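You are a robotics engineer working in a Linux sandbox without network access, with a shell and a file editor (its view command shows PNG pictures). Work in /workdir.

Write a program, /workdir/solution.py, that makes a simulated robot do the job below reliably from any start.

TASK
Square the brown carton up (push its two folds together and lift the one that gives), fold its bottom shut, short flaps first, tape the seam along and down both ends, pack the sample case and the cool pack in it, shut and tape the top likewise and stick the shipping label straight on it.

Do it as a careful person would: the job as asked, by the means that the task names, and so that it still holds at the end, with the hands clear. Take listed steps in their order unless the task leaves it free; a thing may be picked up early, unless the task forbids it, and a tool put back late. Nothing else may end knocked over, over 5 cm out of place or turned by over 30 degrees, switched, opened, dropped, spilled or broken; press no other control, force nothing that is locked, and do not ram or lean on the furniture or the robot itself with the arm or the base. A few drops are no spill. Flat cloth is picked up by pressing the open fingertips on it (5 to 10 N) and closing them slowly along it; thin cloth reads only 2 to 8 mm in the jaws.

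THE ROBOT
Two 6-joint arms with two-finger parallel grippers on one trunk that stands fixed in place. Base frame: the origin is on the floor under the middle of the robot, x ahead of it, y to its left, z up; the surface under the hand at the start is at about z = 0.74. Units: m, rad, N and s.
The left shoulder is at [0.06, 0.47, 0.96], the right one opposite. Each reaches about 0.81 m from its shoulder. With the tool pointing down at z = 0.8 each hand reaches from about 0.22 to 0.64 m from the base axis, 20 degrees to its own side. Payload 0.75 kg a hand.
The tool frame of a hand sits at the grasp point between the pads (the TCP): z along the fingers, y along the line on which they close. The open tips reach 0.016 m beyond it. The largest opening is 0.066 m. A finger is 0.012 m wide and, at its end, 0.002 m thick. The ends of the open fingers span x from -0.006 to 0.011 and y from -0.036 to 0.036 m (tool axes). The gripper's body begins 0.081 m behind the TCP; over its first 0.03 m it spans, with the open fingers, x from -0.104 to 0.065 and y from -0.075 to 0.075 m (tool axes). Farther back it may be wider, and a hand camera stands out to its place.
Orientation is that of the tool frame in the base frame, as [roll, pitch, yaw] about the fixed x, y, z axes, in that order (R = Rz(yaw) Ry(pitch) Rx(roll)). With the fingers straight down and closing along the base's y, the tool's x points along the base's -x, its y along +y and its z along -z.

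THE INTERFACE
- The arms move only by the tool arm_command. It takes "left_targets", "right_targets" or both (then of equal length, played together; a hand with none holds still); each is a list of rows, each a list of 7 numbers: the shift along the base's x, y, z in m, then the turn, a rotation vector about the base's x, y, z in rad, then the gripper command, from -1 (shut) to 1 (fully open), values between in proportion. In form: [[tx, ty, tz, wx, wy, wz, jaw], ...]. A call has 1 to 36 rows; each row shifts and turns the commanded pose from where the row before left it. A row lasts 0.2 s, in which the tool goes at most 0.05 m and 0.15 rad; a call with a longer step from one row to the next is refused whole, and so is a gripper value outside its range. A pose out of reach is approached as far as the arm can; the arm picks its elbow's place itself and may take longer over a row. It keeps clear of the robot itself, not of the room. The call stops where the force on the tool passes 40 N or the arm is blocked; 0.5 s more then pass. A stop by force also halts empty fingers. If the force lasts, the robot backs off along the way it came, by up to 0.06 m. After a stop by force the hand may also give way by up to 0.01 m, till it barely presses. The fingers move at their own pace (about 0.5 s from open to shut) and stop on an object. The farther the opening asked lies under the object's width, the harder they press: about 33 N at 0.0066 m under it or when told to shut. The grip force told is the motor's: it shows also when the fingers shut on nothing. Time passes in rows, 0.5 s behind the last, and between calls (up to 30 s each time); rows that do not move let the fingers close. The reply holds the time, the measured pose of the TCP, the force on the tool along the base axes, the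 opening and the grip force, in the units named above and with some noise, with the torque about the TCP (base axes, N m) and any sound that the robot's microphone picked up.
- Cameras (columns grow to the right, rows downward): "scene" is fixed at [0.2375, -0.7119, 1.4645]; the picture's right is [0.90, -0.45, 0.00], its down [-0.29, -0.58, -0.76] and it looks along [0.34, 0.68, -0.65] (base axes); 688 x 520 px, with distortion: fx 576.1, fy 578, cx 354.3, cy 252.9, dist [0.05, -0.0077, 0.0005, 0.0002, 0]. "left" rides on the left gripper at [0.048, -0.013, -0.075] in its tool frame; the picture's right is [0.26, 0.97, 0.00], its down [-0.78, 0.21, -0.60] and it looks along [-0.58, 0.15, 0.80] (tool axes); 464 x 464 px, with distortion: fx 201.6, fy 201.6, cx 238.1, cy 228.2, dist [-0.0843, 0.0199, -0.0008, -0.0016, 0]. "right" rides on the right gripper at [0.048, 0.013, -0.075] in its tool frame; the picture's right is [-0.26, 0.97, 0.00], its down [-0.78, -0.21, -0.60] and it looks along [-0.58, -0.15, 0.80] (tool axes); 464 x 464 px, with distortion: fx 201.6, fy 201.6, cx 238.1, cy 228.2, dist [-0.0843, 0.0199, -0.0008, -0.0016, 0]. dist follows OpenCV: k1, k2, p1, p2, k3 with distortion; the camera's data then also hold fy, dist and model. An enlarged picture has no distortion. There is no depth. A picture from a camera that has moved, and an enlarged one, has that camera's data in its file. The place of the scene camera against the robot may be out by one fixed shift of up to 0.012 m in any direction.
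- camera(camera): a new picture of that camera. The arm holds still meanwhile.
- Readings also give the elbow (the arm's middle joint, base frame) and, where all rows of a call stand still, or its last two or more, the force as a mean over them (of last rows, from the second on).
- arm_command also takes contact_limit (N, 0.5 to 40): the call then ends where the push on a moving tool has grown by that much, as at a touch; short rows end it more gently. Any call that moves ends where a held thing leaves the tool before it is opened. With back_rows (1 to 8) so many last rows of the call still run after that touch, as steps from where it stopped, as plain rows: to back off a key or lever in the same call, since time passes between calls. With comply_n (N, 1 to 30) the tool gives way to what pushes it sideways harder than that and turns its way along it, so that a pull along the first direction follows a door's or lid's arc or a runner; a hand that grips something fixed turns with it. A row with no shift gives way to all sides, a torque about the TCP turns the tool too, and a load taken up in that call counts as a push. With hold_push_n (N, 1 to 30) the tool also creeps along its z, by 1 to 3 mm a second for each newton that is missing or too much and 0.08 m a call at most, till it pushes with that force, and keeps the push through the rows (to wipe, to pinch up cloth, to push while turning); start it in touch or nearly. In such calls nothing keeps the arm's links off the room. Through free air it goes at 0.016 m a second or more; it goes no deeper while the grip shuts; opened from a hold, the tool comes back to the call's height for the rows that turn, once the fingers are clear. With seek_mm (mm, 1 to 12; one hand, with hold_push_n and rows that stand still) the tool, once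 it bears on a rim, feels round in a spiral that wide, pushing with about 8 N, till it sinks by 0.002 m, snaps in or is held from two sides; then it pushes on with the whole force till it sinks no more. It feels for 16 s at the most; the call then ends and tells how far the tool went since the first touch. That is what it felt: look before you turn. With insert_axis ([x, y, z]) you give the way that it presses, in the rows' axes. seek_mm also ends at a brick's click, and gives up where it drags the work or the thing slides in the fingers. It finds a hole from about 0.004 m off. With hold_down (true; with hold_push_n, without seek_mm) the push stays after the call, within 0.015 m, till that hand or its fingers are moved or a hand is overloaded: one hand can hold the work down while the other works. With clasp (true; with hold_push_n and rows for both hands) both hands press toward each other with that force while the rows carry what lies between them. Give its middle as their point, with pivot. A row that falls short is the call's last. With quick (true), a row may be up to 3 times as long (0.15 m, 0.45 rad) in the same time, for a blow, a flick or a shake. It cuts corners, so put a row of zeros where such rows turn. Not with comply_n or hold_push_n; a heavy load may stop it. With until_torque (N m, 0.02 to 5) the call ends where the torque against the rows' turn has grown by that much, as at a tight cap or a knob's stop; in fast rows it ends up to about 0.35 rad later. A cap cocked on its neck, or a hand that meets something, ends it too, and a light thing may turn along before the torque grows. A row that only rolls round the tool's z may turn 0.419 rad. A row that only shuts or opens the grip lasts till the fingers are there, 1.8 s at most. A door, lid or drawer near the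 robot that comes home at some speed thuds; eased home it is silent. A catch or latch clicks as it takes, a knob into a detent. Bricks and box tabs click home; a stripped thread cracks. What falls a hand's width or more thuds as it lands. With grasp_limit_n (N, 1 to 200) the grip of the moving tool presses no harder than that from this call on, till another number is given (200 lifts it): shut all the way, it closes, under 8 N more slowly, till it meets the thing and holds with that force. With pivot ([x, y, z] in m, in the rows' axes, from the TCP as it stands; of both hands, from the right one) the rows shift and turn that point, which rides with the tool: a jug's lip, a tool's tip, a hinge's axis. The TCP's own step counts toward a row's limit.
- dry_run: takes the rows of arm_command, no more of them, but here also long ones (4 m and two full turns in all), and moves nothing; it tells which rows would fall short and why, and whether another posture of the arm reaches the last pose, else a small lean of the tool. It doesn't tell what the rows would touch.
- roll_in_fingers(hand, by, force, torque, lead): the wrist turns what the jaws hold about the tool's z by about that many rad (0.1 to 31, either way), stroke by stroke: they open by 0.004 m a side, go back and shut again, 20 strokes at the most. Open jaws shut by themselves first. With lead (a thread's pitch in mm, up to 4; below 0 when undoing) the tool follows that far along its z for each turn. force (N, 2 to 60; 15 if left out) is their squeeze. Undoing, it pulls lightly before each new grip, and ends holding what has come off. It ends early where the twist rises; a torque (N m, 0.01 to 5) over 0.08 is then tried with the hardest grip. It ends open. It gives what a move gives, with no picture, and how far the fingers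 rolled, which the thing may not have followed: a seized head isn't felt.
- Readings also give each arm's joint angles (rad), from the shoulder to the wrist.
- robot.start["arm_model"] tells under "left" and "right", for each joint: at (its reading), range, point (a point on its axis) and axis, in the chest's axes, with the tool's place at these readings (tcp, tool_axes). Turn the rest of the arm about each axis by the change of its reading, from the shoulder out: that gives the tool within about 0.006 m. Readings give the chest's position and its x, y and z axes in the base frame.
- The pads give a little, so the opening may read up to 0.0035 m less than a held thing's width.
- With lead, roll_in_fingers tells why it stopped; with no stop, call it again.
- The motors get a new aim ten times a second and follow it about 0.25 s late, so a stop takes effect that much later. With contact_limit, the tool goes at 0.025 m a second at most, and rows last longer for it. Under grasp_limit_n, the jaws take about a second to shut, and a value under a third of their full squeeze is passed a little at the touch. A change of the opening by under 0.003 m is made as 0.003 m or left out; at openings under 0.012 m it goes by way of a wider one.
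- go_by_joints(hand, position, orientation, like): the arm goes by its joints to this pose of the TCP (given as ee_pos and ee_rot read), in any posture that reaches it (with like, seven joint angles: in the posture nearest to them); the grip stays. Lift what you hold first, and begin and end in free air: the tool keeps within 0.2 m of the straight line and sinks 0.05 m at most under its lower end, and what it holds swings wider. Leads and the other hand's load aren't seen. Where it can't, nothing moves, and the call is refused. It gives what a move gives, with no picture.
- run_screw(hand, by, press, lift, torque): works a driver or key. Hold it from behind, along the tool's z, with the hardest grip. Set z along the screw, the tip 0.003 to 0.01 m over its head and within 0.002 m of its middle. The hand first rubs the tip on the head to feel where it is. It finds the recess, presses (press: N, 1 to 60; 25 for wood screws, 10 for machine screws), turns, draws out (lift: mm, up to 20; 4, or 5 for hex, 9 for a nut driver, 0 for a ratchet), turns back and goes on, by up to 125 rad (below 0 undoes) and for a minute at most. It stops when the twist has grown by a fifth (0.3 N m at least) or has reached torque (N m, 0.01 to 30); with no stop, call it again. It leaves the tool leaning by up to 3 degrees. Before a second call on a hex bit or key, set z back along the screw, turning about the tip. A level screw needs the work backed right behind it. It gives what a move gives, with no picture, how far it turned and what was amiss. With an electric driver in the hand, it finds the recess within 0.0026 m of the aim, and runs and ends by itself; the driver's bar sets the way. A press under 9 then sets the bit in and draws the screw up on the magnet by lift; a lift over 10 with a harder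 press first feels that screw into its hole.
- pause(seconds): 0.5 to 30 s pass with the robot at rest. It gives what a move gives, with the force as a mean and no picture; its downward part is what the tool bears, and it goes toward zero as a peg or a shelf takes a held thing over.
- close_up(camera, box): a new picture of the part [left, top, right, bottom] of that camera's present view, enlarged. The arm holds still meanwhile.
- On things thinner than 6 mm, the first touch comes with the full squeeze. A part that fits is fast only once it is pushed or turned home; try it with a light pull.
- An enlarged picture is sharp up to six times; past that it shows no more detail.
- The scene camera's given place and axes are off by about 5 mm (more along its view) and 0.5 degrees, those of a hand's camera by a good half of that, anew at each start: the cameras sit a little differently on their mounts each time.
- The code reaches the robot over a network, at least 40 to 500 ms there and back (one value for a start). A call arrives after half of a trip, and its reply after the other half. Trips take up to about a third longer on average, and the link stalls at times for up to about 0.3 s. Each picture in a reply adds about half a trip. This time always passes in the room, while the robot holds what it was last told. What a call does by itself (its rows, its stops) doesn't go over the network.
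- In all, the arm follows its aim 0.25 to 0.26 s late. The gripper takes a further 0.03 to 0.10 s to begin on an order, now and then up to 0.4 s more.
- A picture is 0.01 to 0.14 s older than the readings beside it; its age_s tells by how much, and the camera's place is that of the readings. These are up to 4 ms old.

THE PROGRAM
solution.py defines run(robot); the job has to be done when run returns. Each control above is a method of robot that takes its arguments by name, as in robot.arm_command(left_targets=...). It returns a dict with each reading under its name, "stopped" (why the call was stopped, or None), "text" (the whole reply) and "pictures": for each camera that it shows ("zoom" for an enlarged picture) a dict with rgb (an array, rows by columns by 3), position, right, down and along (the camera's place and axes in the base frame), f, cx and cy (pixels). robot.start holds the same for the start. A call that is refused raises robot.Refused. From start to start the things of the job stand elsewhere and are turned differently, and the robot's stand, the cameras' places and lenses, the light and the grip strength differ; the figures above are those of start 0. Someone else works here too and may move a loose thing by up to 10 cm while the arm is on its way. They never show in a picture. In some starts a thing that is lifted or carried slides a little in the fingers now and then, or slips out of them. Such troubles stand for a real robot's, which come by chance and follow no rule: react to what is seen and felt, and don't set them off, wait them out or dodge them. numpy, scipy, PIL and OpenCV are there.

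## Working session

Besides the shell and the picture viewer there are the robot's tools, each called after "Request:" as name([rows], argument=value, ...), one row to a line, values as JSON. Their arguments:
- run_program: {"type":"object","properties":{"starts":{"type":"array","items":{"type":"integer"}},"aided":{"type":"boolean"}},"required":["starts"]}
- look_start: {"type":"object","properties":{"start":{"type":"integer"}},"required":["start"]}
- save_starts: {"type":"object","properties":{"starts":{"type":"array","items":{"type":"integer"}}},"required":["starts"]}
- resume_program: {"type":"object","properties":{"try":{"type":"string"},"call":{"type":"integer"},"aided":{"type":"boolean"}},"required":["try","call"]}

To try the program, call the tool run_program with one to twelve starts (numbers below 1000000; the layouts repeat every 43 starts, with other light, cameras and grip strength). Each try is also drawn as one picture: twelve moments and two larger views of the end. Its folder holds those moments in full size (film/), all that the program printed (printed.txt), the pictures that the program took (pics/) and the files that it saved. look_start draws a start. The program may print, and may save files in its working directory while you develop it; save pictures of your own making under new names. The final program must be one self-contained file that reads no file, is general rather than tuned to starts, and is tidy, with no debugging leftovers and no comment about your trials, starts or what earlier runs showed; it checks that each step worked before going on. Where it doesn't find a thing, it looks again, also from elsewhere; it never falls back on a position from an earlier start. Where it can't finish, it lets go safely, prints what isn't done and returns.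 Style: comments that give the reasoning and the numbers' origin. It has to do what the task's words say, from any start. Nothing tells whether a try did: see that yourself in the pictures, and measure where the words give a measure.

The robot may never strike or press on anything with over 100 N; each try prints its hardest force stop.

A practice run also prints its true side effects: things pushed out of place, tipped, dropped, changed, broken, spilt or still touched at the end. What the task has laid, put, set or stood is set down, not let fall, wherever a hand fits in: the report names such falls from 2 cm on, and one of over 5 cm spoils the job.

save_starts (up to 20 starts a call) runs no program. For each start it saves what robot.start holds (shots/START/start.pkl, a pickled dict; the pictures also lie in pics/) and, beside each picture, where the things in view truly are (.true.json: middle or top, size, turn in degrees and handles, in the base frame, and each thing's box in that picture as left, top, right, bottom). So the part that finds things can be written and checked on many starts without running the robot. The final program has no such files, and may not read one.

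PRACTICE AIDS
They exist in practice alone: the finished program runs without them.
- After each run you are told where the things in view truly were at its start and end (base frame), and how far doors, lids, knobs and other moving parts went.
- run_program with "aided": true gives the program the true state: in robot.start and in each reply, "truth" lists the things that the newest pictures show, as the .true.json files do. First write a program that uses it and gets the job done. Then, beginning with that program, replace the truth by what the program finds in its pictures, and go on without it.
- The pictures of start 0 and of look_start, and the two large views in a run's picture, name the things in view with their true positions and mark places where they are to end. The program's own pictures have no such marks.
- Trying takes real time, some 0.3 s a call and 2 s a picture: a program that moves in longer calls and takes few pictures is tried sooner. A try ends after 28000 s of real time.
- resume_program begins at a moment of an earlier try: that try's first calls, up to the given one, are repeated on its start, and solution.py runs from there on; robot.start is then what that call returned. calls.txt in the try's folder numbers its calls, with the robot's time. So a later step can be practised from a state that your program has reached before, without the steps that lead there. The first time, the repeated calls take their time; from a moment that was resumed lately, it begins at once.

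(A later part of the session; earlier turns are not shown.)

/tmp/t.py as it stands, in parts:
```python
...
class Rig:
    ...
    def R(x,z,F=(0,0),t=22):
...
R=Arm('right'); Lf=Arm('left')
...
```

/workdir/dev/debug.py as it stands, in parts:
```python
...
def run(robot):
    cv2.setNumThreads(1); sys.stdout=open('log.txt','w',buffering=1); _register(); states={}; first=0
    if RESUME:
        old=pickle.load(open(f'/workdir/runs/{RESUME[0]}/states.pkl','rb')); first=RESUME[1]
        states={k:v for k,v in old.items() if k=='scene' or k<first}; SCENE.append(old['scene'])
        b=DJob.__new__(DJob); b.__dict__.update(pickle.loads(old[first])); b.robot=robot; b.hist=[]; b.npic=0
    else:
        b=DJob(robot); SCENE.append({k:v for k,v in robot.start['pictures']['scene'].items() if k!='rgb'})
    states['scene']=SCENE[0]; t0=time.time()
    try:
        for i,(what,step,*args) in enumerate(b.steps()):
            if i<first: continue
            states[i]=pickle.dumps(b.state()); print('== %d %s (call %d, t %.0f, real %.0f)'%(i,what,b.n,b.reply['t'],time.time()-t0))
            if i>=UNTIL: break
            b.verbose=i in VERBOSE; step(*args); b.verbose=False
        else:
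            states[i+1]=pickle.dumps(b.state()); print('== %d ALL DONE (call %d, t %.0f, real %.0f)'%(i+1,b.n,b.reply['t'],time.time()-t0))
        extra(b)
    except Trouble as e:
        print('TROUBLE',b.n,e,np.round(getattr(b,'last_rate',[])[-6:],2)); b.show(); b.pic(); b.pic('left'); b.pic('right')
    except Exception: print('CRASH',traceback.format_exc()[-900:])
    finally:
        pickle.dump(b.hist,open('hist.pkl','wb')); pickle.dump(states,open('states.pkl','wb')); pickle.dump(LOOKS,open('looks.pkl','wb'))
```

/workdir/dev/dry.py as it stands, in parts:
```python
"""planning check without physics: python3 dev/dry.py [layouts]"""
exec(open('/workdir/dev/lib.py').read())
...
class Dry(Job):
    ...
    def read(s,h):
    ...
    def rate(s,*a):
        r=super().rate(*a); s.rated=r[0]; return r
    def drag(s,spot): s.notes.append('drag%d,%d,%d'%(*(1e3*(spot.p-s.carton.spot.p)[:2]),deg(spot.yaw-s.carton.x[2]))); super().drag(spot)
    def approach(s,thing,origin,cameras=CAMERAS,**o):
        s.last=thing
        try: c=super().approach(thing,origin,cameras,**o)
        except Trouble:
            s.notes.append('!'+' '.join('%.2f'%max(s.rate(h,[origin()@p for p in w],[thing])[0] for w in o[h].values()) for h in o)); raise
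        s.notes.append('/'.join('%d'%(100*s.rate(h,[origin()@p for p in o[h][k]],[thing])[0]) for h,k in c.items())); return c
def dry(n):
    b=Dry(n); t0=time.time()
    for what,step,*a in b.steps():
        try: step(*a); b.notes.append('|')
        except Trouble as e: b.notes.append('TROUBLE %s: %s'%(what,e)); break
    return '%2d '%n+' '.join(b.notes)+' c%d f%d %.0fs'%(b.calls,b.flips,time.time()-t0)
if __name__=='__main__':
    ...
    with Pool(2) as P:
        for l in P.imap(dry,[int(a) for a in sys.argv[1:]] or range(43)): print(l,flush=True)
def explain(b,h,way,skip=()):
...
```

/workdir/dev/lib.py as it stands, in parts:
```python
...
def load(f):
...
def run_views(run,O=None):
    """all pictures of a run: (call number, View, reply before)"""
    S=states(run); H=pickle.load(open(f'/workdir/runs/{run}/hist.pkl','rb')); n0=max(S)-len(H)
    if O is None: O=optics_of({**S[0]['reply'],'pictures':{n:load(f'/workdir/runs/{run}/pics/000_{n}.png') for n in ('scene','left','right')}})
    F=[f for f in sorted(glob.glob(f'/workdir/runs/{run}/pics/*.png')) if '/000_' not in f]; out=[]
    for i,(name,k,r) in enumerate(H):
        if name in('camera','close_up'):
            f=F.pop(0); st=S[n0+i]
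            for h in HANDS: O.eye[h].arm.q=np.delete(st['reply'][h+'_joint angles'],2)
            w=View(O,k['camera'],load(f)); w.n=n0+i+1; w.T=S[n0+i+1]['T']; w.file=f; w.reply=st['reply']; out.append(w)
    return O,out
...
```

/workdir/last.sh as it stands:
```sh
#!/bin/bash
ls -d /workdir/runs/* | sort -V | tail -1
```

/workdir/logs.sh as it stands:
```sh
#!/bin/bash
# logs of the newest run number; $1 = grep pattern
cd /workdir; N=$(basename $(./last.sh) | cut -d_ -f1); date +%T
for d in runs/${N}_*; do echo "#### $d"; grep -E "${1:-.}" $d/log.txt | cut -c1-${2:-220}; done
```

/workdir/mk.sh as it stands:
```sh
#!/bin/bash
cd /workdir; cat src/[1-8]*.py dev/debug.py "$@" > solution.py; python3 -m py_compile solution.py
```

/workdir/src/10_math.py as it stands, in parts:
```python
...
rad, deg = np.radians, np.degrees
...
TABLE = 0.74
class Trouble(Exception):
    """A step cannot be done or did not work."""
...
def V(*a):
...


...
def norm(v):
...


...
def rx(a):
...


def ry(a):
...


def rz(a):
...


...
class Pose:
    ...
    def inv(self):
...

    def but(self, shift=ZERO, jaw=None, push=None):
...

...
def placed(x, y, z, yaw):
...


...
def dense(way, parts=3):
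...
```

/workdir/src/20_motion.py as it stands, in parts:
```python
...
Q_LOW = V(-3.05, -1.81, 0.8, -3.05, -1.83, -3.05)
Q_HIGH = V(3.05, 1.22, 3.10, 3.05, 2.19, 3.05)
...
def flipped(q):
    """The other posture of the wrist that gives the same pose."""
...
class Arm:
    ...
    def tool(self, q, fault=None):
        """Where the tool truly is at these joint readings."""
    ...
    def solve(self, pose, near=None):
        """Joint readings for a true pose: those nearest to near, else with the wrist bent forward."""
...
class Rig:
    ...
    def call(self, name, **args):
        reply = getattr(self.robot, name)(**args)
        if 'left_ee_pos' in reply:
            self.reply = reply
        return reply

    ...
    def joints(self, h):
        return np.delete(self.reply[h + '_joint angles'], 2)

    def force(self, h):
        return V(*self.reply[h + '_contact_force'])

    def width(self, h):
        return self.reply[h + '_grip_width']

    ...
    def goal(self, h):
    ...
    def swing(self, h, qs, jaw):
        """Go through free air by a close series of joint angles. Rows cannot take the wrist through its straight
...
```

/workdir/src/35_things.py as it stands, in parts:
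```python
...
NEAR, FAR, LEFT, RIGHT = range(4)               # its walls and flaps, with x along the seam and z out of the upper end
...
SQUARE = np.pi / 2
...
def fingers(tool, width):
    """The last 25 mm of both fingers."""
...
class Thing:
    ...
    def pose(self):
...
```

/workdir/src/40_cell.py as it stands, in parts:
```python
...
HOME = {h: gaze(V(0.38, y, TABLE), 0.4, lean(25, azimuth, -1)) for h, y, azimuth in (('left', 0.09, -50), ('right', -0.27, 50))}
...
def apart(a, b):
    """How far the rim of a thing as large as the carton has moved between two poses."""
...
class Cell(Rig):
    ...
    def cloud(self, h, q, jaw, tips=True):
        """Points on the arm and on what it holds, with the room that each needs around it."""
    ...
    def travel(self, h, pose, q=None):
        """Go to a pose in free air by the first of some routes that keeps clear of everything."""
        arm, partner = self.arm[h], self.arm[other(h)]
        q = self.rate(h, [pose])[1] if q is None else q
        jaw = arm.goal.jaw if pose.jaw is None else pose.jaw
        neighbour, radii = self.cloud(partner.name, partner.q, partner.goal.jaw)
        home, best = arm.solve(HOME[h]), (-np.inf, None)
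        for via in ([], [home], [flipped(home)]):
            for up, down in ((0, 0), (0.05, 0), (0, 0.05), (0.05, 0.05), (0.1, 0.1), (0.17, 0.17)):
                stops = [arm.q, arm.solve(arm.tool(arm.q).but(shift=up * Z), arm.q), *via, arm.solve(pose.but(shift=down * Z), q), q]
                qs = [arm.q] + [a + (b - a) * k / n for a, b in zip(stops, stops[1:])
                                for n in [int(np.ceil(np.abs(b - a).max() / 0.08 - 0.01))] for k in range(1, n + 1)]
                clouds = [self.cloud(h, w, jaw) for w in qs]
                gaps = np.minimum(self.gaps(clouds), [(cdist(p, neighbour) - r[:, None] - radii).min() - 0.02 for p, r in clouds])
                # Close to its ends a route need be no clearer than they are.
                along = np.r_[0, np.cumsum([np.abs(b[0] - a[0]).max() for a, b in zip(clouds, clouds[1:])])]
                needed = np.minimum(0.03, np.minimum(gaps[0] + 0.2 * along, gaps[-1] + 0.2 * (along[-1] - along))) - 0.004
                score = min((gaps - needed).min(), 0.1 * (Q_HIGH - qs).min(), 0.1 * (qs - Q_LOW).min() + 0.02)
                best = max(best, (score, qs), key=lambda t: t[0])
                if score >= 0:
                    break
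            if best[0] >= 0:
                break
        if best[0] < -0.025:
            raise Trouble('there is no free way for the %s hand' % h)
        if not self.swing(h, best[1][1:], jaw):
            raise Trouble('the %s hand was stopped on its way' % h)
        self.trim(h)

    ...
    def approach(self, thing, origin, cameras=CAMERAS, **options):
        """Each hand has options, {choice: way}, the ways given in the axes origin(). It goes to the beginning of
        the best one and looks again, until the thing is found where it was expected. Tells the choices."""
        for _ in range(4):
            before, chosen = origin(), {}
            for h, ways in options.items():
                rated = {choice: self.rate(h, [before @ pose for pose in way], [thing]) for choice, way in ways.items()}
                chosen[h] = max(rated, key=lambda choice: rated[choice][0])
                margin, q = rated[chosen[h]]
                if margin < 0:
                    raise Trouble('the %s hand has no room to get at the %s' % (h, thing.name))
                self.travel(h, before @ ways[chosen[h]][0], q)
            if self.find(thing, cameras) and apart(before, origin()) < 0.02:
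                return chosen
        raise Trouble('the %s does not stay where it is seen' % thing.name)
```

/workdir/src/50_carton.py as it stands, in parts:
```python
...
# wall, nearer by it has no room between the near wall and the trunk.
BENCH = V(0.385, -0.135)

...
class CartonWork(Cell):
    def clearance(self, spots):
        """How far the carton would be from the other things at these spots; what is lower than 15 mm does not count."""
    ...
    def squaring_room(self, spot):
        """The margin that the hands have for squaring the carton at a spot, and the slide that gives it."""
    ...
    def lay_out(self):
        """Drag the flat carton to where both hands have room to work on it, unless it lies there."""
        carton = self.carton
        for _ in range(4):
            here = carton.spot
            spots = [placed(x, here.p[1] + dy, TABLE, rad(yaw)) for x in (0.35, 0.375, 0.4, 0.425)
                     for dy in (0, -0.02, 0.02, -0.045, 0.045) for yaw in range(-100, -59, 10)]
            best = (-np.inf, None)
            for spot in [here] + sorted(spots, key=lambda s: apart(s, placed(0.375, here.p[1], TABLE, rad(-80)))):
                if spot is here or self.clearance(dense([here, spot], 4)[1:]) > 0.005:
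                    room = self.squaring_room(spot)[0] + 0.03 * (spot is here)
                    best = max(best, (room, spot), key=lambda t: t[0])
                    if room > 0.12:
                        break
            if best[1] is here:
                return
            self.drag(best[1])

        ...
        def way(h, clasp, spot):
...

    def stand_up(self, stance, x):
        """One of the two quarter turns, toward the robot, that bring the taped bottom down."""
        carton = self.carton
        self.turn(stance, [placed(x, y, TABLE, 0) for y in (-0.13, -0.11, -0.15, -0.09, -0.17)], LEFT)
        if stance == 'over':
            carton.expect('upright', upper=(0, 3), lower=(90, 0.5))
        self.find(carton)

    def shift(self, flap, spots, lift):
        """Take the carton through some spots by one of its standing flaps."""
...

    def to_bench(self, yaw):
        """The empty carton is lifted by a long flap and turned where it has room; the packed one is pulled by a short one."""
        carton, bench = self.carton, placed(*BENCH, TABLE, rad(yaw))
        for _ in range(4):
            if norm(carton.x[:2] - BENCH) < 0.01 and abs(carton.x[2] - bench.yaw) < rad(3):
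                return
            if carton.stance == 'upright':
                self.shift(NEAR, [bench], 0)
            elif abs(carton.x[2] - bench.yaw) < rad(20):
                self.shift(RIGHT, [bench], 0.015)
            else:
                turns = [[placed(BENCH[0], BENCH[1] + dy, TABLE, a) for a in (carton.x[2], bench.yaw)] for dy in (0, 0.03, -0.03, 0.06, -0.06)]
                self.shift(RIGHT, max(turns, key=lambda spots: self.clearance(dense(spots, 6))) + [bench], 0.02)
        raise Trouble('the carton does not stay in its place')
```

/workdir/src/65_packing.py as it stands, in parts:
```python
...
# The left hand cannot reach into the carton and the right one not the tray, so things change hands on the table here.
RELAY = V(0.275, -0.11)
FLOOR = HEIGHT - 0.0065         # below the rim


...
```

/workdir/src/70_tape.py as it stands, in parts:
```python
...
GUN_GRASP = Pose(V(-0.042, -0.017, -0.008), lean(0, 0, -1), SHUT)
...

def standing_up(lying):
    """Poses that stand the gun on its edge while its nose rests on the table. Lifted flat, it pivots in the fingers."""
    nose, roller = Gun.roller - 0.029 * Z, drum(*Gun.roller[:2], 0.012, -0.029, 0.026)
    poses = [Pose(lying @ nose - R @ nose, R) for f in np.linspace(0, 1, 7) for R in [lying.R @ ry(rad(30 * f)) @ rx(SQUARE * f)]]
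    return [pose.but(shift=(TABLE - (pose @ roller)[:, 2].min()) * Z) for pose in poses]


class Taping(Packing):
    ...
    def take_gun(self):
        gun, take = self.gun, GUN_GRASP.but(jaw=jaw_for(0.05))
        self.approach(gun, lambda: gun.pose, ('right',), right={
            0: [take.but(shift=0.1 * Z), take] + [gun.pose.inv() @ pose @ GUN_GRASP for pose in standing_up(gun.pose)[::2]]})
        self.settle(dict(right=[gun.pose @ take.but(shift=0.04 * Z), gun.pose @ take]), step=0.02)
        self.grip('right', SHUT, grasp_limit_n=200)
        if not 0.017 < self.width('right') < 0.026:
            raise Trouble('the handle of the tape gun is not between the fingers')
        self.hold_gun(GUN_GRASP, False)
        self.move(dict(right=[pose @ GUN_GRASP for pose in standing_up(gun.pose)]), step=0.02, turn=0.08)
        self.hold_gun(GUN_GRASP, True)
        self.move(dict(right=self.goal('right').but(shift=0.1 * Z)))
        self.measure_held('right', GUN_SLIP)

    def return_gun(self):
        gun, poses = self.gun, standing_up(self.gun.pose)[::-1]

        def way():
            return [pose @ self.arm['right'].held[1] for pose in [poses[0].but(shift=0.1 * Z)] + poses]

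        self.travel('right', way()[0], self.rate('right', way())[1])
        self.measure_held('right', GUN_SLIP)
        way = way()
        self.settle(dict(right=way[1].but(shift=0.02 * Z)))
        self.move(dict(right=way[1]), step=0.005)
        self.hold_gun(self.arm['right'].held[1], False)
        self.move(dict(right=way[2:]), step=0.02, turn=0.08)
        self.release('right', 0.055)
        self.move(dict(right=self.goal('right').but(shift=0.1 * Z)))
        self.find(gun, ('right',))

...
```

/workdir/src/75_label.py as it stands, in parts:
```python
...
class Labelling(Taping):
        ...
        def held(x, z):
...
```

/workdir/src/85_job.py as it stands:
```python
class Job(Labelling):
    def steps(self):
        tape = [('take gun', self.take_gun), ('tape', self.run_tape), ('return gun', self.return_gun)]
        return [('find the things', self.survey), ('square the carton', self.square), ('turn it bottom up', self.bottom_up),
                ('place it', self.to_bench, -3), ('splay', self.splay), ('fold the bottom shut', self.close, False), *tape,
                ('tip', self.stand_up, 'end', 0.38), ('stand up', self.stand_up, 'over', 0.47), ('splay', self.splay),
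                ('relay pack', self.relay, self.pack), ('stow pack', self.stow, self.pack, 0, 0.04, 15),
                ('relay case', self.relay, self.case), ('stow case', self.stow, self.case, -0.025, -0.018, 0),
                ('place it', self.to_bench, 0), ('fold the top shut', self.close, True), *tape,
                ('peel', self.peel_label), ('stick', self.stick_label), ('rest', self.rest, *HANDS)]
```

```bash
cd /workdir; python3 - <<'E'
p='src/40_cell.py'; s=open(p).read()
a=s.index("        home, best = arm.solve(HOME[h])"); b=s.index("        if best[0] < -0.025:")
s=s[:a]+'''        home, best = arm.solve(HOME[h]), (-np.inf, None)

        def rising(q, steps):
            return [arm.solve(arm.tool(q).but(shift=0.05 * k * Z), q) for k in range(steps + 1)]

        for via, (up, down) in product(([], [home], [flipped(home)]), sorted(product((0, 1, 2, 4), (0, 1, 3)), key=sum)):
            stops = rising(arm.q, up) + via + rising(q, down)[::-1]
            qs = [arm.q] + [a + (b - a) * k / n for a, b in zip(stops, stops[1:])
                            for n in [int(np.abs(b - a).max() / 0.08) + 1] for k in range(1, n + 1)]
            clouds = [self.cloud(h, w, jaw) for w in qs]
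            gaps = np.minimum(self.gaps(clouds), [(cdist(p, neighbour) - r[:, None] - radii).min() - 0.02 for p, r in clouds])
            # Close to its ends a route need be no clearer than they are.
            along = np.r_[0, np.cumsum([np.abs(b[0] - a[0]).max() for a, b in zip(clouds, clouds[1:])])]
            needed = np.minimum(0.025, np.minimum(gaps[0] + 0.1 * along, gaps[-1] + 0.1 * (along[-1] - along))) - 0.004
            score = min((gaps - needed).min(), 0.1 * (Q_HIGH - qs).min() + 0.005, 0.1 * (qs - Q_LOW).min() + 0.005)
            best = max(best, (score, qs), key=lambda t: t[0])
            if score >= 0:
                break
'''+s[b:]
s=s.replace('''                chosen[h] = max(rated, key=lambda choice: rated[choice][0])
''','''                # Among those with room enough, the earlier and the nearer ones are preferred.
                costs = [0.004 * k + 0.003 * np.abs(q - self.arm[h].q).max() - min(margin, 0.18) for k, (margin, q) in enumerate(rated.values())]
                chosen[h] = list(rated)[int(np.argmin(costs))]
''')
open(p,'w').write(s)
p='src/70_tape.py'; s=open(p).read()
s=s.replace("rx(SQUARE * f)]]","rx(rad(75 * f))]]"); open(p,'w').write(s)
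p='dev/dry.py'; s=open(p).read()
s=s.replace("    def drag(s,spot)","""    def swing(s,h,qs,jaw):
        a=s.arm[h]
        if a.held and a.held[0] is s.gun:
            t=max(abs(np.cross(a.tool(q).R@a.load[1],Z)@a.tool(q).R[:,1]) for q in qs)
            if t>.025: s.notes.append('TQ%d'%(1e3*t))
        return super().swing(h,qs,jaw)
    def drag(s,spot)""")
open(p,'w').write(s)
E
export OMP_NUM_THREADS=1 OPENBLAS_NUM_THREADS=1; time python3 dev/dry.py 2>&1 | sed 's/| 8\/25 | 15\/25 25\/25//' | cut -c1-230
```

```text
 0 | drag9,0,-20 25 16/24 | 25/25 | 25  | 25 | 11 | TQ26 | 16/25 | 23/16 | 19/25 | 20 | 11 | 25 | 11 | 25 | 25/25 25 18 | 25 | 9 | | 19 | | | c393 f4 9s
 1 | drag-11,0,-12 25 16/25 | 25/21 | 25  | 14 | 11 TQ70 | (3) | 16/25 | 6/25 | 14/25 | 21 | 11 | 25 | 11 | 25 | 25/25 25 18 | 14 | 9 TQ70 | (3) | 19 | | | c397 f6 14s
 2 | drag-92,0,10 25 15/25 | 15/25 | 25  | 25 | 11 | | 16/25 | 20/25 | 19/25 | 20 | 11 | 19 | 11 | 25 | 25/25 25 18 | 25 | 9 TQ70 | | 19 | | | c396 f6 8s
 3 | drag-66,-20,-3 25 16/25 | 18/25 | 25  | 3 | 11 TQ70 | (-9) TQ25 | 16/25 | 11/17 | 1/25 | 20 | 11 | 23 | 11 | 25 | 25/25 25 18 | 3 | 9 TQ70 | (-9) | 22 | | | c396 f6 14s
 4 | drag-101,19,5 25 13/25 | 12/25 | 25  | 25 | 11 | | 16/25 | 10/23 | 19/25 | 20 | 11 | 25 | 11 | 25 | 25/25 25 18 | 25 | 9 | | 21 | | | c393 f4 10s
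 5 | 11/12 | 15/20 | 19  | 25 | 11 | | 16/25 | !0.17 -0.06 TROUBLE stand up: the right hand has no room to get at the carton c168 f5 9s
 6 | drag-33,0,-40 25 12/18 | 10/20 | 25  | 25 | 11 | | 16/25 | 20/22 | 14/25 | 20 | 11 | 25 | 11 | 25 | 25/25 25 18 | 25 | 9 | | 19 | | | c388 f4 8s
 7 | drag-36,-20,15 25 16/25 | 21/13 | 25  | 25 | 11 | | 16/25 | 12/16 | 19/25 | 20 | 11 | 25 | 11 | 25 | 25/25 25 18 | 25 | 9 | | 19 | | | c389 f4 10s
 8 | drag-128,0,35 25 14/21 | 25/16 | 25  | !-0.05 TROUBLE take gun: the right hand has no room to get at the tape gun c125 f4 3s
 9 | drag-13,0,-14 25 14/25 | 25/25 | 25  | 25 | 11 | | 16/25 | 17/12 | 1/25 | 20 | 11 | 25 | 11 | 25 | 25/25 25 18 | 25 | 9 | | 24 | | | c394 f6 11s
10 | drag-100,0,20 25 13/25 | 25/17 | 25  | 25 | 11 | | 16/25 | 19/15 | 14/25 | 25 | 11 | 25 | 11 | 25 | 25/25 25 18 | 25 | 9 TQ70 | | 24 | | | c404 f10 11s
11 | drag-9,-20,-3 25 12/25 | 15/25 | 25  | 25 | 11 | | 16/24 | !0.25 -0.06 TROUBLE stand up: the right hand has no room to get at the carton c184 f5 9s
12 | drag-93,-45,13 25 16/19 | 16/17 | 25  | 22 | 11 | | 16/25 | 5/25 | 14/25 | 20 | 11 | 25 | 11 | 25 | 25/25 25 18 | 22 | 9 | | 20 | | | c399 f8 11s
13 | drag-85,0,40 25 14/15 | 16/13 | 25  | 25 | 11 | | 16/25 | 17/25 | 1/25 | 20 | 11 | 25 | 11 | 25 | 25/25 25 18 | 25 | 9 | | 19 | | | c389 f4 10s
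14 | drag-34,20,-27 25 drag50,0,10 25 7/10 | 16/15 | 25  | 25 | 11 | | 16/25 | 9/5 | 17/25 | 20 | 11 | 14 | 11 | 25 | 25/25 25 18 | 25 | 9 | | 20 | | | c408 f6 14s
15 | drag-67,-44,0 24 11/20 | 18/13 | 25  | 22 | 11 | | 16/25 | 10/18 | 19/25 | 13 | 11 | 25 | 11 | 25 | 25/25 25 18 | 22 | 9 | | 24 | | | c388 f4 10s
16 | drag-19,0,-12 25 14/25 | 16/21 | 25  | 20 | 11 | (9) | 16/25 | 13/25 | 14/25 | 20 | 11 | 25 | 11 | 25 | 25/25 25 18 | 20 | 9 | (9) | 22 | | | c398 f8 9s
17 | drag-46,0,34 25 15/14 | 15/13 | 25  | 25 | 11 | | 16/25 | 8/25 | 1/25 | 21 | 11 | 25 | 11 | 25 | 25/25 25 18 | 25 | 9 | | 23 | | | c398 f8 10s
18 | drag-31,0,-20 25 16/21 | 18/22 | 25  | 21 | 11 | (9) | 16/25 | 15/23 | 19/25 | 20 | 11 | 25 | 11 | 25 | 25/25 25 18 | 21 | 9 | (9) | 19 | | | c395 f6 7s
19 | drag67,-20,32 25 10/13 | 16/16 | 25  | 25 | 11 | | 16/25 | !0.17 -0.01 TROUBLE stand up: the right hand has no room to get at the carton c175 f1 9s
20 | drag2,20,-40 25 5/23 | 15/19 | 25  | 25 | 11 | TQ26 | 16/25 | 14/16 | 19/25 | 19 | 11 | 25 | 11 | 25 | 25/25 25 18 | 25 | 9 | | 24 | | | c400 f8 10s
21 | drag-18,-19,22 25 6/15 | 10/15 | 25  | 14 | 11 TQ29 | (0) TQ27 | 12/25 | 0/23 | 1/25 | 21 | 11 | 17 | 11 | 25 | 25/25 25 18 | 14 | 9 TQ70 | (0) | 19 | | | c386 f2 18s
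22 | 9/4 | 16/13 | 25  | 25 | 11 | TQ25 | 16/25 | 11/16 | 19/25 | 20 | 11 | 25 | 11 | 25 | 25/25 25 18 | 25 | 9 | | 20 | | | c379 f6 10s
23 | drag-117,0,10 25 14/25 | 15/19 | 25  | 25 | 11 | | 16/25 | 24/15 | 19/25 | 18 | 11 | 25 | 11 | 25 | 25/25 25 18 | 25 | 9 | | 21 | | | c393 f6 7s
24 | drag-17,-20,0 25 12/7 | 25/25 | 25  | 25 | 11 | TQ26 | 16/25 | 15/8 | 17/25 | 20 | 11 | 15 | 11 | 25 | 25/25 25 18 | 25 | 9 | | 23 | | | c398 f8 19s
25 | drag8,0,-10 25 16/25 | 16/25 | 25  | 25 | 11 | TQ26 | 16/25 | 14/17 | 19/25 | 19 | 11 | 25 | 11 | 25 | 25/25 25 18 | 25 | 9 | | 19 | | | c398 f6 8s
26 | drag-25,-44,6 25 16/14 | 16/15 | 25  | 24 | 11 | TQ25 | 16/25 | 1/15 | 1/25 | 20 | 11 | 23 | 11 | 25 | 25/25 25 18 | 24 | 9 | | 18 | | | c395 f6 14s
27 | drag8,0,-10 25 16/22 | 25/25 | 25  | 25 | 11 | TQ26 | 16/25 | 21/8 | 17/25 | 25 | 11 | 19 | 11 | 25 | 25/25 25 18 | 25 | 9 | | 19 | | | c400 f8 13s
28 | drag-41,0,0 25 16/25 | 22/25 | 25  | 25 | 11 | | 16/25 | 23/17 | 19/25 | 21 | 11 | 25 | 11 | 25 | 25/25 25 18 | 25 | 9 | | 20 | | | c390 f4 8s
29 | drag-56,19,21 25 6/11 | 13/10 | 25  | !-0.05 TROUBLE take gun: the right hand has no room to get at the tape gun c124 f4 9s
30 | drag-68,0,-28 25 16/16 | 24/13 | 25  | 25 | 11 | | 16/25 | 20/5 | 21/25 | 20 | 11 | 25 | 11 (4) | 25 | 25/25 25 18 | 25 | 9 | | 19 | | | c389 f4 10s
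31 | drag-32,0,6 25 16/16 | 25/13 | 25  | 25 | 11 | | 16/25 | 20/25 | 14/25 | 18 | 11 | 25 | 11 | 25 | 25/25 25 18 | 25 | 9 | | 25 | | | c394 f6 9s
32 | drag-45,0,-27 25 12/25 | 16/25 | 25  | 25 | 11 | TQ25 | 16/25 | 14/16 | 14/25 | 21 | 11 | 23 | 11 | 25 | 25/25 25 18 | 25 | 9 | | 19 | | | c399 f8 9s
33 | drag7,0,-23 25 15/25 | 15/21 | 25  | 25 | 11 | TQ28 | 16/25 | 21/25 | 19/25 | 14 | 11 | 23 | 11 | 25 | 25/25 25 18 | 25 | 9 TQ26 | | 19 | | | c401 f10 10s
34 | drag-109,-44,-18 25 10/10 | 13/23 | 25  | 25 | 11 | | 16/25 | 8/23 | 1/25 | 20 | 11 | 25 | 11 | 25 | 25/25 25 18 | 25 | 9 | | 24 | | | c398 f8 12s
35 | drag-20,-45,12 25 8/9 | 25/15 | 25  | 25 | 11 | | 16/25 | !0.17 -0.04 TROUBLE stand up: the right hand has no room to get at the carton c185 f6 9s
36 | drag0,0,-6 25 16/25 | 22/20 | 25  | 14 | 11 | (2) | 16/25 | 8/25 | 1/25 | 20 | 11 | 25 | 11 | 25 | 25/25 25 18 | 14 | 9 TQ70 | (2) | 24 | | | c396 f6 9s
37 | 13/25 | 14/25 | 25  | 25 | 11 | TQ26 | 16/25 | 12/25 | 14/25 | 20 | 11 | 25 | 11 | 25 | 25/25 25 18 | 25 | 9 | | 19 | | | c384 f8 7s
38 | drag30,-20,-47 25 16/14 | 16/25 | 25  | 25 | 11 | TQ28 | 16/25 | 12/25 | 19/25 | 20 | 11 | 25 | 11 | 25 | 25/25 25 18 | 25 | 9 TQ25 | | 19 | | | c398 f8 8s
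39 | drag-17,-19,0 25 12/7 | 16/24 | 25  | 25 | 11 | TQ27 | 16/25 | 4/23 | 21/25 | 20 | 11 | 15 | 11 (4) | 25 | 25/25 25 18 | 25 | 9 | | 23 | | | c393 f6 16s
40 | drag-17,-20,0 25 12/7 | 18/25 | 25  | 25 | 11 | TQ26 | 16/25 | 9/16 | 14/25 | 20 | 11 | 15 | 11 | 25 | 25/25 25 18 | 25 | 9 | | 23 | | | c398 f8 21s
41 | drag-17,-19,0 25 12/7 | 16/24 | 25  | 25 | 11 | TQ27 | 16/25 | 4/23 | 21/25 | 20 | 11 | 15 | 11 (4) | 25 | 25/25 25 18 | 25 | 9 | | 23 | | | c393 f6 17s
42 | drag-17,-20,0 25 12/7 | 18/25 | 25  | 25 | 11 | TQ26 | 16/25 | 9/16 | 14/25 | 20 | 11 | 15 | 11 | 25 | 25/25 25 18 | 25 | 9 | | 23 | | | c398 f8 22s
real	4m4.513s
user	7m47.376s
sys	0m1.198s
```

```bash
cd /workdir; python3 - <<'E'
p='src/50_carton.py'; s=open(p).read()
a=s.index("        carton = self.carton\n        for _ in range(4):\n            here"); b=s.index("    def drag(")
s=s[:a]+'''        here, best = self.carton.spot, (-np.inf, None)
        spots = [placed(x, here.p[1] + dy, TABLE, rad(yaw)) for x in (0.35, 0.375, 0.4, 0.425)
                 for dy in (0, -0.02, 0.02, -0.045, 0.045) for yaw in range(-100, -59, 10)]
        for spot in [here] + sorted(spots, key=lambda s: apart(s, placed(0.375, here.p[1], TABLE, rad(-80)))):
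            if spot is here or self.clearance(dense([here, spot], 4)[1:]) > 0.005:
                best = max(best, (self.squaring_room(spot)[0] + 0.02 * (spot is here), spot), key=lambda t: t[0])
                if best[0] > 0.12:
                    break
        for _ in range(3):
            if apart(self.carton.spot, best[1]) > 0.012:
                self.drag(best[1])

'''+s[b:]
s=s.replace("for y in (-0.13, -0.11, -0.15, -0.09, -0.17)]","for y in (-0.13, -0.11, -0.15, -0.09, -0.17, -0.07, -0.19, -0.05)]")
s=s.replace("def stand_up(self, stance, x):","def stand_up(self, stance):").replace("[placed(x, y, TABLE, 0) for y in (-0.13","[placed(0.39, y, TABLE, 0) for y in (-0.13")
a=s.index("    def to_bench(")
s=s[:a]+'''    def bring(self, goal):
        """On its legs the carton is lifted by a long flap and turned where it has room; upright it is slid by a short one."""
        carton = self.carton
        for _ in range(4):
            if norm(carton.x[:2] - goal.p[:2]) < 0.01 and abs(carton.x[2] - goal.yaw) < rad(3):
                return
            if carton.stance == 'upright':
                self.shift(NEAR, [goal], 0)
            elif abs(carton.x[2] - goal.yaw) < rad(20):
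                self.shift(RIGHT, [goal], 0.015)
            else:
                turns = [[placed(*goal.p + dy * Y, a) for a in (carton.x[2], goal.yaw)] for dy in (0, 0.03, -0.03, 0.06, -0.06)]
                self.shift(RIGHT, max(turns, key=lambda spots: self.clearance(dense(spots, 6))) + [goal], 0.02)
        raise Trouble('the carton does not stay in its place')


'''
s=s.replace("BENCH = V(0.385, -0.135)","BENCH = placed(0.385, -0.135, TABLE, rad(-2))")
open(p,'w').write(s)
p='src/65_packing.py'; s=open(p).read()
s=s.replace("RELAY = V(0.275, -0.11)\n","RELAY = V(0.275, -0.11)\nBEHIND_RELAY = placed(0.47, -0.135, TABLE, 0)\n"); open(p,'w').write(s)
p='src/70_tape.py'; s=open(p).read()
s=s.replace('''def standing_up(lying):
    """Poses that stand the gun on its edge while its nose rests on the table. Lifted flat, it pivots in the fingers."""''','''def standing_up(lying, turn):
    """Poses that stand the gun on its edge while its nose rests on the table; lifted flat, it pivots in the fingers.
    A turn about the nose keeps the wrist off its limit."""''')
s=s.replace("for R in [lying.R @ ry(rad(30 * f)) @ rx(rad(75 * f))]]","\n             for R in [lying.R @ rz(rad(turn * f)) @ ry(rad(30 * f)) @ rx(rad(80 * f))]]").replace("7) \n","7)\n")
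s=s.replace('''        self.approach(gun, lambda: gun.pose, ('right',), right={
            0: [take.but(shift=0.1 * Z), take] + [gun.pose.inv() @ pose @ GUN_GRASP for pose in standing_up(gun.pose)[::2]]})
''','''        ways = {turn: [gun.pose.inv() @ pose @ GUN_GRASP for pose in standing_up(gun.pose, turn)] for turn in (0, -15, -30, -45, -60)}
        self.gun_turn = self.approach(gun, lambda: gun.pose, ('right',), right={
            turn: [take.but(shift=0.1 * Z), take] + way[::2] + [way[-1].but(shift=0.1 * Z)] for turn, way in ways.items()})['right']
''')
s=s.replace("[pose @ GUN_GRASP for pose in standing_up(gun.pose)]","[gun.pose @ pose for pose in ways[self.gun_turn]]").replace("standing_up(self.gun.pose)[::-1]","standing_up(self.gun.pose, self.gun_turn)[::-1]")
open(p,'w').write(s)
p='src/85_job.py'; s=open(p).read()
s=s.replace("self.to_bench, -3","self.bring, BENCH").replace("self.to_bench, 0","self.bring, placed(*BENCH.p, 0)").replace("'end', 0.38","'end'").replace("'over', 0.47), ('splay', self.splay),","'over'), ('splay', self.splay),\n                ('make room', self.bring, BEHIND_RELAY),")
open(p,'w').write(s)
p='dev/dry.py'; s=open(p).read()
s=s.replace("t>.025","t>.032")
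s=s.replace("""s.notes.append('/'.join('%d'%(100*s.rate(h,[origin()@p for p in o[h][k]],[thing])[0]) for h,k in c.items())); return c""","""m=[100*s.rate(h,[origin()@p for p in o[h][k]],[thing])[0] for h,k in c.items()]
        if min(m)<7.5: s.notes.append('/'.join('%d'%x for x in m))
        return c""")
s=s.replace("""try: step(*a); b.notes.append('|')""","""k=len(b.notes)
        try: step(*a); b.notes+=['<'+what[:8]+'>']*(len(b.notes)>k)""")
s=s.replace("s.notes.append('drag%d,%d,%d'%(*(1e3*(spot.p-s.carton.spot.p)[:2]),deg(spot.yaw-s.carton.x[2]))); ","")
s=s.replace("return '%2d '%n+' '.join(b.notes)+' c%d f%d %.0fs'%(b.calls,b.flips,time.time()-t0)","return '%d: '%n+' '.join(b.notes) if b.notes else ''").replace("print(l,flush=True)","l and print(l,flush=True)")
open(p,'w').write(s)
E
export OMP_NUM_THREADS=1 OPENBLAS_NUM_THREADS=1; python3 dev/dry.py 1 3 5 8 11 19 21 29 35 36 2>&1 | cut -c1-200
echo "UNTIL=9" > dev/e42.py; ./mk.sh dev/e42.py
```

```text
5: !-0.05 0.25 TROUBLE splay: the left hand has no room to get at the carton
21: 6/15 <square t> 3/23 <stand up> 1 <relay ca>
29: 6/11 <square t> 5/23 <stand up>
35: !-0.05 0.25 TROUBLE splay: the left hand has no room to get at the carton
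```

Request:
run_program(starts=[17,302], aided=true)

```text
start 17: the program ran to its end; ended at 175 s after 116 calls; force stops 0; side effects: none; picture: runs/071_start17/film.png
truly, at the start (base frame, m): brown carton middle [0.422, -0.172, 0.742], turned -114.0 degrees; sample case middle [0.448, 0.148, 0.771], turned -101.0 degrees; brown carton inside top [0.381, -0.153, 0.816], turned -114.0 degrees; cool pack middle [0.345, 0.167, 0.761], turned -101.0 degrees; shipping label middle [0.602, 0.097, 0.815], turned -112.0 degrees; cold goods tray middle [0.397, 0.158, 0.748], turned -101.0 degrees; brown carton left bottom flap middle [0.359, -0.107, 0.748], turned to 0.0 degrees (shut 90.0, open 0.0); brown carton front bottom flap middle [0.342, -0.135, 0.742], turned to 0.0 degrees (shut 90.0, open 0.0); brown carton left wall middle [0.435, -0.142, 0.748], turned to 2.0 degrees (shut 90.0, open 0.0); label feeder middle [0.626, 0.088, 0.777], turned -112.0 degrees; brown carton back bottom flap middle [0.282, -0.267, 0.751], turned to 0.0 degrees (shut 90.0, open 0.0); brown carton back wall middle [0.362, -0.304, 0.751], turned to 178.0 degrees (shut 90.0, open 0.0); brown carton left top flap middle [0.511, -0.176, 0.748], turned to 0.0 degrees (shut 90.0, open 0.0); brown carton front top flap middle [0.501, -0.208, 0.742], turned to 0.0 degrees (shut 90.0, open 0.0); brown carton back top flap middle [0.442, -0.34, 0.751], turned to 0.0 degrees (shut 90.0, open 0.0)
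truly, at the end (base frame, m): brown carton middle [0.302, -0.212, 0.864], turned -90.0 degrees; sample case middle [0.448, 0.148, 0.771], turned -101.0 degrees; brown carton inside top [0.376, -0.213, 0.909], turned -90.0 degrees; cool pack middle [0.345, 0.167, 0.761], turned -101.0 degrees; shipping label middle [0.602, 0.097, 0.815], turned -112.0 degrees; brown carton left bottom flap middle [0.377, -0.105, 0.948], turned to 0.0 degrees (shut 90.0, open 0.0); brown carton right bottom flap middle [0.376, -0.318, 0.948], turned to -0.0 degrees (shut 90.0, open 0.0); brown carton left wall middle [0.377, -0.105, 0.864], turned to 91.2 degrees (shut 90.0, open 0.0); brown carton right wall middle [0.376, -0.318, 0.864], turned to 91.2 degrees (shut 90.0, open 0.0); brown carton back bottom flap middle [0.451, -0.21, 0.952], turned to 0.0 degrees (shut 90.0, open 0.0); brown carton left top flap middle [0.377, -0.105, 0.78], turned to 0.0 degrees (shut 90.0, open 0.0); brown carton front bottom flap middle [0.302, -0.212, 0.952], turned to 0.0 degrees (shut 90.0, open 0.0); brown carton back wall middle [0.451, -0.21, 0.864], turned to 88.8 degrees (shut 90.0, open 0.0); brown carton back top flap middle [0.45, -0.21, 0.776], turned to 1.5 degrees (shut 90.0, open 0.0); brown carton front top flap middle [0.302, -0.212, 0.776], turned to -0.7 degrees (shut 90.0, open 0.0); brown carton right top flap middle [0.376, -0.318, 0.78], turned to 0.0 degrees (shut 90.0, open 0.0)
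truly, parts that move: brown carton left bottom flap turns from 90 (shut) to 0 (open) degrees: 0 at the start, 0 to 0 on the way, 0 at the end; brown carton front bottom flap turns from 90 (shut) to 0 (open) degrees: 0 at the start, 0 to 0.1 on the way, 0 at the end; brown carton left wall turns from 90 (shut) to 0 (open) degrees: 2 at the start, 2 to 135 on the way, 91.2 at the end; brown carton back bottom flap turns from 90 (shut) to 0 (open) degrees: 0 at the start, 0 to 0 on the way, 0 at the end; brown carton back wall turns from 90 (shut) to 0 (open) degrees: 178 at the start, 45 to 178 on the way, 88.8 at the end; brown carton left top flap turns from 90 (shut) to 0 (open) degrees: 0 at the start, 0 to 0 on the way, 0 at the end; brown carton front top flap turns from 90 (shut) to 0 (open) degrees: 0 at the start, -0.7 to 0.1 on the way, -0.7 at the end; brown carton back top flap turns from 90 (shut) to 0 (open) degrees: 0 at the start, 0 to 1.5 on the way, 1.5 at the end

start 302: the program ran to its end; ended at 144 s after 84 calls; force stops 0; side effects: none; picture: runs/071_start302/film.png
truly, at the start (base frame, m): brown carton middle [0.386, -0.147, 0.742], turned -78.0 degrees; sample case middle [0.446, 0.139, 0.771], turned -103.0 degrees; brown carton inside top [0.342, -0.156, 0.816], turned -78.0 degrees; cool pack middle [0.344, 0.163, 0.761], turned -103.0 degrees; shipping label middle [0.586, 0.09, 0.815], turned -79.0 degrees; cold goods tray middle [0.395, 0.151, 0.748], turned -103.0 degrees; brown carton back wall middle [0.416, -0.288, 0.751], turned to 178.0 degrees (shut 90.0, open 0.0); brown carton back bottom flap middle [0.331, -0.307, 0.751], turned to 0.0 degrees (shut 90.0, open 0.0); brown carton front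 bottom flap middle [0.3, -0.165, 0.742], turned to 0.0 degrees (shut 90.0, open 0.0); brown carton left wall middle [0.379, -0.115, 0.748], turned to 2.0 degrees (shut 90.0, open 0.0); brown carton left bottom flap middle [0.297, -0.132, 0.748], turned to 0.0 degrees (shut 90.0, open 0.0); brown carton left top flap middle [0.46, -0.097, 0.748], turned to 0.0 degrees (shut 90.0, open 0.0); brown carton back top flap middle [0.502, -0.27, 0.751], turned to 0.0 degrees (shut 90.0, open 0.0); brown carton front top flap middle [0.471, -0.128, 0.742], turned to 0.0 degrees (shut 90.0, open 0.0); label feeder middle [0.612, 0.095, 0.777], turned -79.0 degrees; red tape gun middle [0.47, -0.502, 0.769], turned 4.0 degrees
truly, at the end (base frame, m): brown carton middle [0.3, -0.214, 0.864], turned -82.0 degrees; sample case middle [0.446, 0.139, 0.771], turned -103.0 degrees; brown carton inside top [0.373, -0.203, 0.909], turned -82.0 degrees; cool pack middle [0.344, 0.163, 0.761], turned -103.0 degrees; shipping label middle [0.586, 0.09, 0.815], turned -79.0 degrees; brown carton right bottom flap middle [0.39, -0.32, 0.948], turned to -0.0 degrees (shut 90.0, open 0.0); brown carton left bottom flap middle [0.359, -0.108, 0.948], turned to 0.0 degrees (shut 90.0, open 0.0); brown carton left wall middle [0.359, -0.108, 0.864], turned to 81.2 degrees (shut 90.0, open 0.0); brown carton right wall middle [0.39, -0.32, 0.864], turned to 81.2 degrees (shut 90.0, open 0.0); brown carton back bottom flap middle [0.449, -0.214, 0.952], turned to 0.0 degrees (shut 90.0, open 0.0); brown carton front bottom flap middle [0.3, -0.214, 0.952], turned to 0.1 degrees (shut 90.0, open 0.0); brown carton left top flap middle [0.359, -0.108, 0.78], turned to 0.0 degrees (shut 90.0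, open 0.0); brown carton back wall middle [0.449, -0.214, 0.864], turned to 98.8 degrees (shut 90.0, open 0.0); brown carton right top flap middle [0.39, -0.32, 0.78], turned to -0.0 degrees (shut 90.0, open 0.0); brown carton front top flap middle [0.3, -0.214, 0.776], turned to -0.1 degrees (shut 90.0, open 0.0); brown carton back top flap middle [0.448, -0.214, 0.776], turned to 0.9 degrees (shut 90.0, open 0.0)
truly, parts that move: brown carton back wall turns from 90 (shut) to 0 (open) degrees: 178 at the start, 46.3 to 178 on the way, 98.8 at the end; brown carton back bottom flap turns from 90 (shut) to 0 (open) degrees: 0 at the start, 0 to 0 on the way, 0 at the end; brown carton front bottom flap turns from 90 (shut) to 0 (open) degrees: 0 at the start, 0 to 0.1 on the way, 0.1 at the end; brown carton left wall turns from 90 (shut) to 0 (open) degrees: 2 at the start, 2 to 133.7 on the way, 81.2 at the end; brown carton left bottom flap turns from 90 (shut) to 0 (open) degrees: 0 at the start, 0 to 0 on the way, 0 at the end; brown carton left top flap turns from 90 (shut) to 0 (open) degrees: 0 at the start, 0 to 0 on the way, 0 at the end; brown carton back top flap turns from 90 (shut) to 0 (open) degrees: 0 at the start, 0 to 0.9 on the way, 0.9 at the end; brown carton front top flap turns from 90 (shut) to 0 (open) degrees: 0 at the start, -0.1 to 0.1 on the way, -0.1 at the end
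```

```bash
cd /workdir; ./logs.sh . 170
```

```text
10:51:10
#### runs/071_start17
== 0 find the things (call 0, t 0, real 0)
  [5] saw carton s 0.96/93 [425 -184] -115 [2 0 0 0 0] e[3 -12] -0.9 | bw:2 
  [19] saw carton slrlllrrr 0.98/1086 [426 -175] -115 [2 0 0 0 0] e[4 -3] -0.6 | bw:2 
  [19] saw cool pack slrlllrrr 0.99/104 [351 165] 79 e[6 -2 0] 0.3
  [19] saw sample case slrlllrrr 0.97/112 [453 145] 79 e[5 -3 0] 0.0
  [19] saw tape gun slrlllrrr 0.86/363 [493 -510] -14 e[2 -4 0] -0.3
  [19] saw shipping label slrlllrrr 0.64/99 [606 93] -22 e[4 -4 0] 0.1
== 1 square the carton (call 19, t 38, real 41)
  [23] saw carton slr 1.00/271 [425 -176] -115 [2 0 0 0 0] e[3 -4] -0.7 | bw:2 
  approach {'right': ((10, 0), 0.25)}
  [34] saw carton slr 0.99/292 [423 -150] -107 [2 0 0 0 0] e[3 -4] 0.2 | bw:2 
  [38] saw carton slr 0.99/266 [423 -150] -107 [2 0 0 0 0] e[3 -4] 0.2 | bw:2 
  approach {'right': ((10, 0), 0.25)}
  [50] saw carton slr 0.99/299 [412 -154] -103 [2 0 0 0 0] e[3 -4] -0.6 | bw:2 
  [54] saw carton slr 0.99/259 [412 -154] -103 [2 0 0 0 0] e[3 -4] -0.6 | bw:2 
  approach {'right': ((10, 0), 0.25)}
  [66] saw carton slr 0.99/302 [404 -155] -99 [2 0 0 0 0] e[3 -4] 0.2 | bw:2 
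  [71] saw carton slr 0.99/329 [404 -155] -99 [2 0 0 0 0] e[3 -4] 0.2 | bw:2 
  approach {'left': (0.08, np.float64(0.04)), 'right': (0.08, np.float64(0.19))}
  [93] saw carton slr 0.97/309 [396 -217] -99 [91 0 0 0 0] e[2 -3] 0.2 | bw:91 
== 2 turn it bottom up (call 93, t 140, real 149)
  [102] saw carton slr 0.86/187 [396 -217] -99 [91 0 0 0 0] e[2 -3] 0.1 | bw:91 
  approach {'left': (0, np.float64(0.17)), 'right': (0, np.float64(0.21))}
  [112] saw carton slr 0.88/289 [377 -215] -91 [91 0 0 -1 1] e[1 -4 -1] -0.4 | bt:1 bw:91 
== 3 place it (call 112, t 172, real 183)
  STOP 113 right hand out of reach, approached as far as the arm can: row 4 (row 4: joint 5 at its end (1 is at the shoulder); short by 0.028 m and 0.0 rad)
TROUBLE 113 the right hand was stopped on its way [0.25 0.25 0.25 0.25 0.25 0.25]
  [113]  |l[382 -58 950] e[1 2 -1] F[1 -2 -2] w0 |r[388 -370 1026] e[0 0 0] F[1 1 -3] w35 C[302 -212 864] y-90 t90 bt:1 bw:91 
#### runs/071_start302
== 0 find the things (call 0, t 0, real 0)
  [5] saw carton s 1.00/116 [393 -139] -78 [2 0 0 0 0] e[7 8] 0.2 | bw:2 
  [19] saw carton slrlllrrr 1.00/1052 [389 -145] -78 [2 0 0 0 0] e[3 2] 0.1 | bw:2 
  [19] saw cool pack slrlllrrr 0.96/102 [348 166] 77 e[4 3 0] -0.2
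  [19] saw sample case slrlllrrr 0.99/141 [448 141] 77 e[2 2 1] -0.3
  [19] saw tape gun slrlllrrr 0.84/406 [473 -500] 4 e[3 2 0] 0.3
  [19] saw shipping label slrlllrrr 0.75/150 [589 92] 11 e[3 2 0] 0.1
== 1 square the carton (call 19, t 34, real 37)
  [23] saw carton slr 0.97/236 [389 -145] -78 [2 0 0 0 0] e[3 2] 0.2 | bw:2 
  approach {'right': ((10, 0), 0.25)}
  [34] saw carton slr 0.96/235 [374 -145] -85 [2 0 0 0 0] e[4 2] 0.2 | bw:2 
  [39] saw carton slr 0.99/302 [373 -145] -85 [2 0 0 0 0] e[3 2] 0.1 | bw:2 
  approach {'left': (0.08, np.float64(0.16)), 'right': (0.08, np.float64(0.18))}
  [61] saw carton slr 0.93/294 [380 -211] -85 [90 0 0 0 0] e[3 2] 0.1 | bw:89 
== 2 turn it bottom up (call 61, t 108, real 117)
  [70] saw carton slr 0.78/198 [381 -213] -85 [90 0 0 0 0] e[4 0] 0.1 | bw:89 
  approach {'left': (0, np.float64(0.24)), 'right': (0, np.float64(0.16))}
  [80] saw carton slr 0.88/265 [377 -212] -82 [81 1 0 0 0] e[2 2 -1] 0.2 | bw:81 
== 3 place it (call 80, t 140, real 146)
  STOP 81 right hand out of reach, approached as far as the arm can: row 1 (row 1: joint 5 at its end (1 is at the shoulder); short by 0.01 m and 0.0 rad)
TROUBLE 81 the right hand was stopped on its way [0.25 0.25 0.25 0.25 0.25 0.25]
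  [81]  |l[371 -54 950] e[0 1 2] F[2 -2 -2] w0 |r[400 -367 966] e[0 0 0] F[0 0 -2] w35 C[300 -214 864] y-82 t90 bw:81 
```

```bash
cd /workdir; cat > dev/h.py <<'E'
"""python3 dev/h.py run first last [hands]: the calls of a run"""
import pickle,sys,glob,numpy as np,re
np.set_printoptions(precision=2,suppress=True,linewidth=200)
H=pickle.load(open(glob.glob('/workdir/runs/'+sys.argv[1]+'*')[0]+'/hist.pkl','rb'))
for n,name,k,r in H:
    if int(sys.argv[2])<=n<=int(sys.argv[3]) and 'left_ee_pos' in r:
        o='%d %s%s'%(n,name[:3],max([len(v) for a,v in k.items() if 'targets' in a]+[0]))
        for h in (sys.argv[4:] or ['left','right']): o+=' |%s q%s F%s w%.1f'%(np.round(1e3*np.array(r[h+'_ee_pos'])).astype(int),np.delete(r[h+'_joint angles'],2),np.round(r[h+'_contact_force']).astype(int),1e3*r[h+'_grip_width'])
        print(re.sub(' +',' ',o).replace('[ ','['))
E
python3 dev/h.py 071_start17 24 31 right;  python3 dev/h.py 071_start17 105 113 right; python3 dev/h.py 071_start302 76 81 right; python3 -c "
import pickle; st=pickle.load(open('/workdir/shots/0/start.pkl','rb')); print([j['range'] for j in st['arm_model']['right']['joints']] if 'joints' in st['arm_model']['right'] else st['arm_model']['right'])"
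```

```text
24 arm3 |[391 -246 779] q[0.59 0.44 1.99 -0. 0.6 0.04] F[0 1 2] w65.9
25 arm1 |[392 -246 780] q[0.59 0.45 1.98 -0. 0.61 0.04] F[-4 -2 1] w65.9
26 arm5 |[394 -245 767] q[0.6 0.48 1.98 -0.02 0.57 0.06] F[-2 -2 9] w65.9
27 arm2 |[391 -245 767] q[0.59 0.48 1.98 0.04 0.57 -0.09] F[-1 -1 13] w65.9
28 arm3 |[389 -243 767] q[0.57 0.48 1.97 0.12 0.6 -0.41] F[-4 -6 9] w65.9
29 arm3 |[388 -234 767] q[0.57 0.5 1.95 0.17 0.62 -0.7 ] F[-3 -5 11] w65.9
30 arm1 |[388 -233 768] q[0.57 0.5 1.95 0.18 0.63 -0.71] F[-4 -6 12] w65.9
31 arm7 |[386 -231 855] q[0.58 0.3 1.89 0.13 0.88 -0.65] F[0 0 -2] w65.9
105 arm1 |[373 -351 813] q[-0.12 0.45 2.6 -1.12 -1.04 -0.74] F[1 0 -4] w0.0
106 arm3 |[375 -338 814] q[-0.05 0.45 2.6 -1.05 -1.04 -0.75] F[-3 -8 -3] w0.0
107 arm28 |[404 -336 867] q[-0.07 0.59 1.8 -2.24 -1.53 1.55] F[-5 -8 6] w0.0
108 arm5 |[402 -367 863] q[-0.14 0.6 1.8 -2.3 -1.57 1.52] F[-5 1 2] w0.0
109 arm3 |[404 -365 944] q[-0.14 0.43 1.77 -2.28 -1.7 1.68] F[-1 0 -3] w0.0
113 arm25 |[409 -364 1018] q[-0.14 0.31 1.67 -2.23 -1.81 1.85] F[1 1 -3] w34.9
76 arm5 |[397 -368 865] q[-0.11 0.64 1.72 -2.38 -1.67 1.49] F[-5 1 1] w0.0
77 arm3 |[399 -367 943] q[-0.11 0.48 1.68 -2.35 -1.8 1.64] F[0 0 -4] w0.0
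81 arm26 |[399 -366 960] q[-0.11 0.45 1.68 -2.33 -1.82 1.67] F[0 0 -2] w35.0
{'at': [1.08804, 0.48311, 0.0, 0.95958, 0.00175, 1.71548, 1.08053], 'range': [[-3.05433, 3.05433], [-1.81514, 1.22173], [0.0, 0.0], [0.03491, 3.10669], [-3.05433, 3.05433], [-1.8326, 2.19911], [-3.05433, 3.05433]], 'point': [[0.06, -0.47, -0.048], [0.06, -0.47, 0.0], [0.06, -0.47, 0.0], [0.1492, -0.2999, 0.238], [0.2413, -0.1242, 0.2635], [0.2873, -0.0363, 0.2763], [0.2864, -0.0378, 0.1716]], 'axis': [[0.0, 0.0, 1.0], [-0.8857, 0.4643, 0.0], [0.0, 0.0, 0.0], [-0.8857, 0.4643, 0.0], [0.4605, 0.8785, 0.1277], [-0.8858, 0.4641, 0.0017], [-0.0092, -0.014, -0.9999]], 'slides': [False, False, False, False, False, False, False], 'tcp': [0.2856, -0.0391, 0.0766], 'tool_axes': [[-0.9999, -0.0068, 0.0085], [-0.0069, 0.9999, -0.0139], [-0.0084, -0.0139, -0.9999]]}
```

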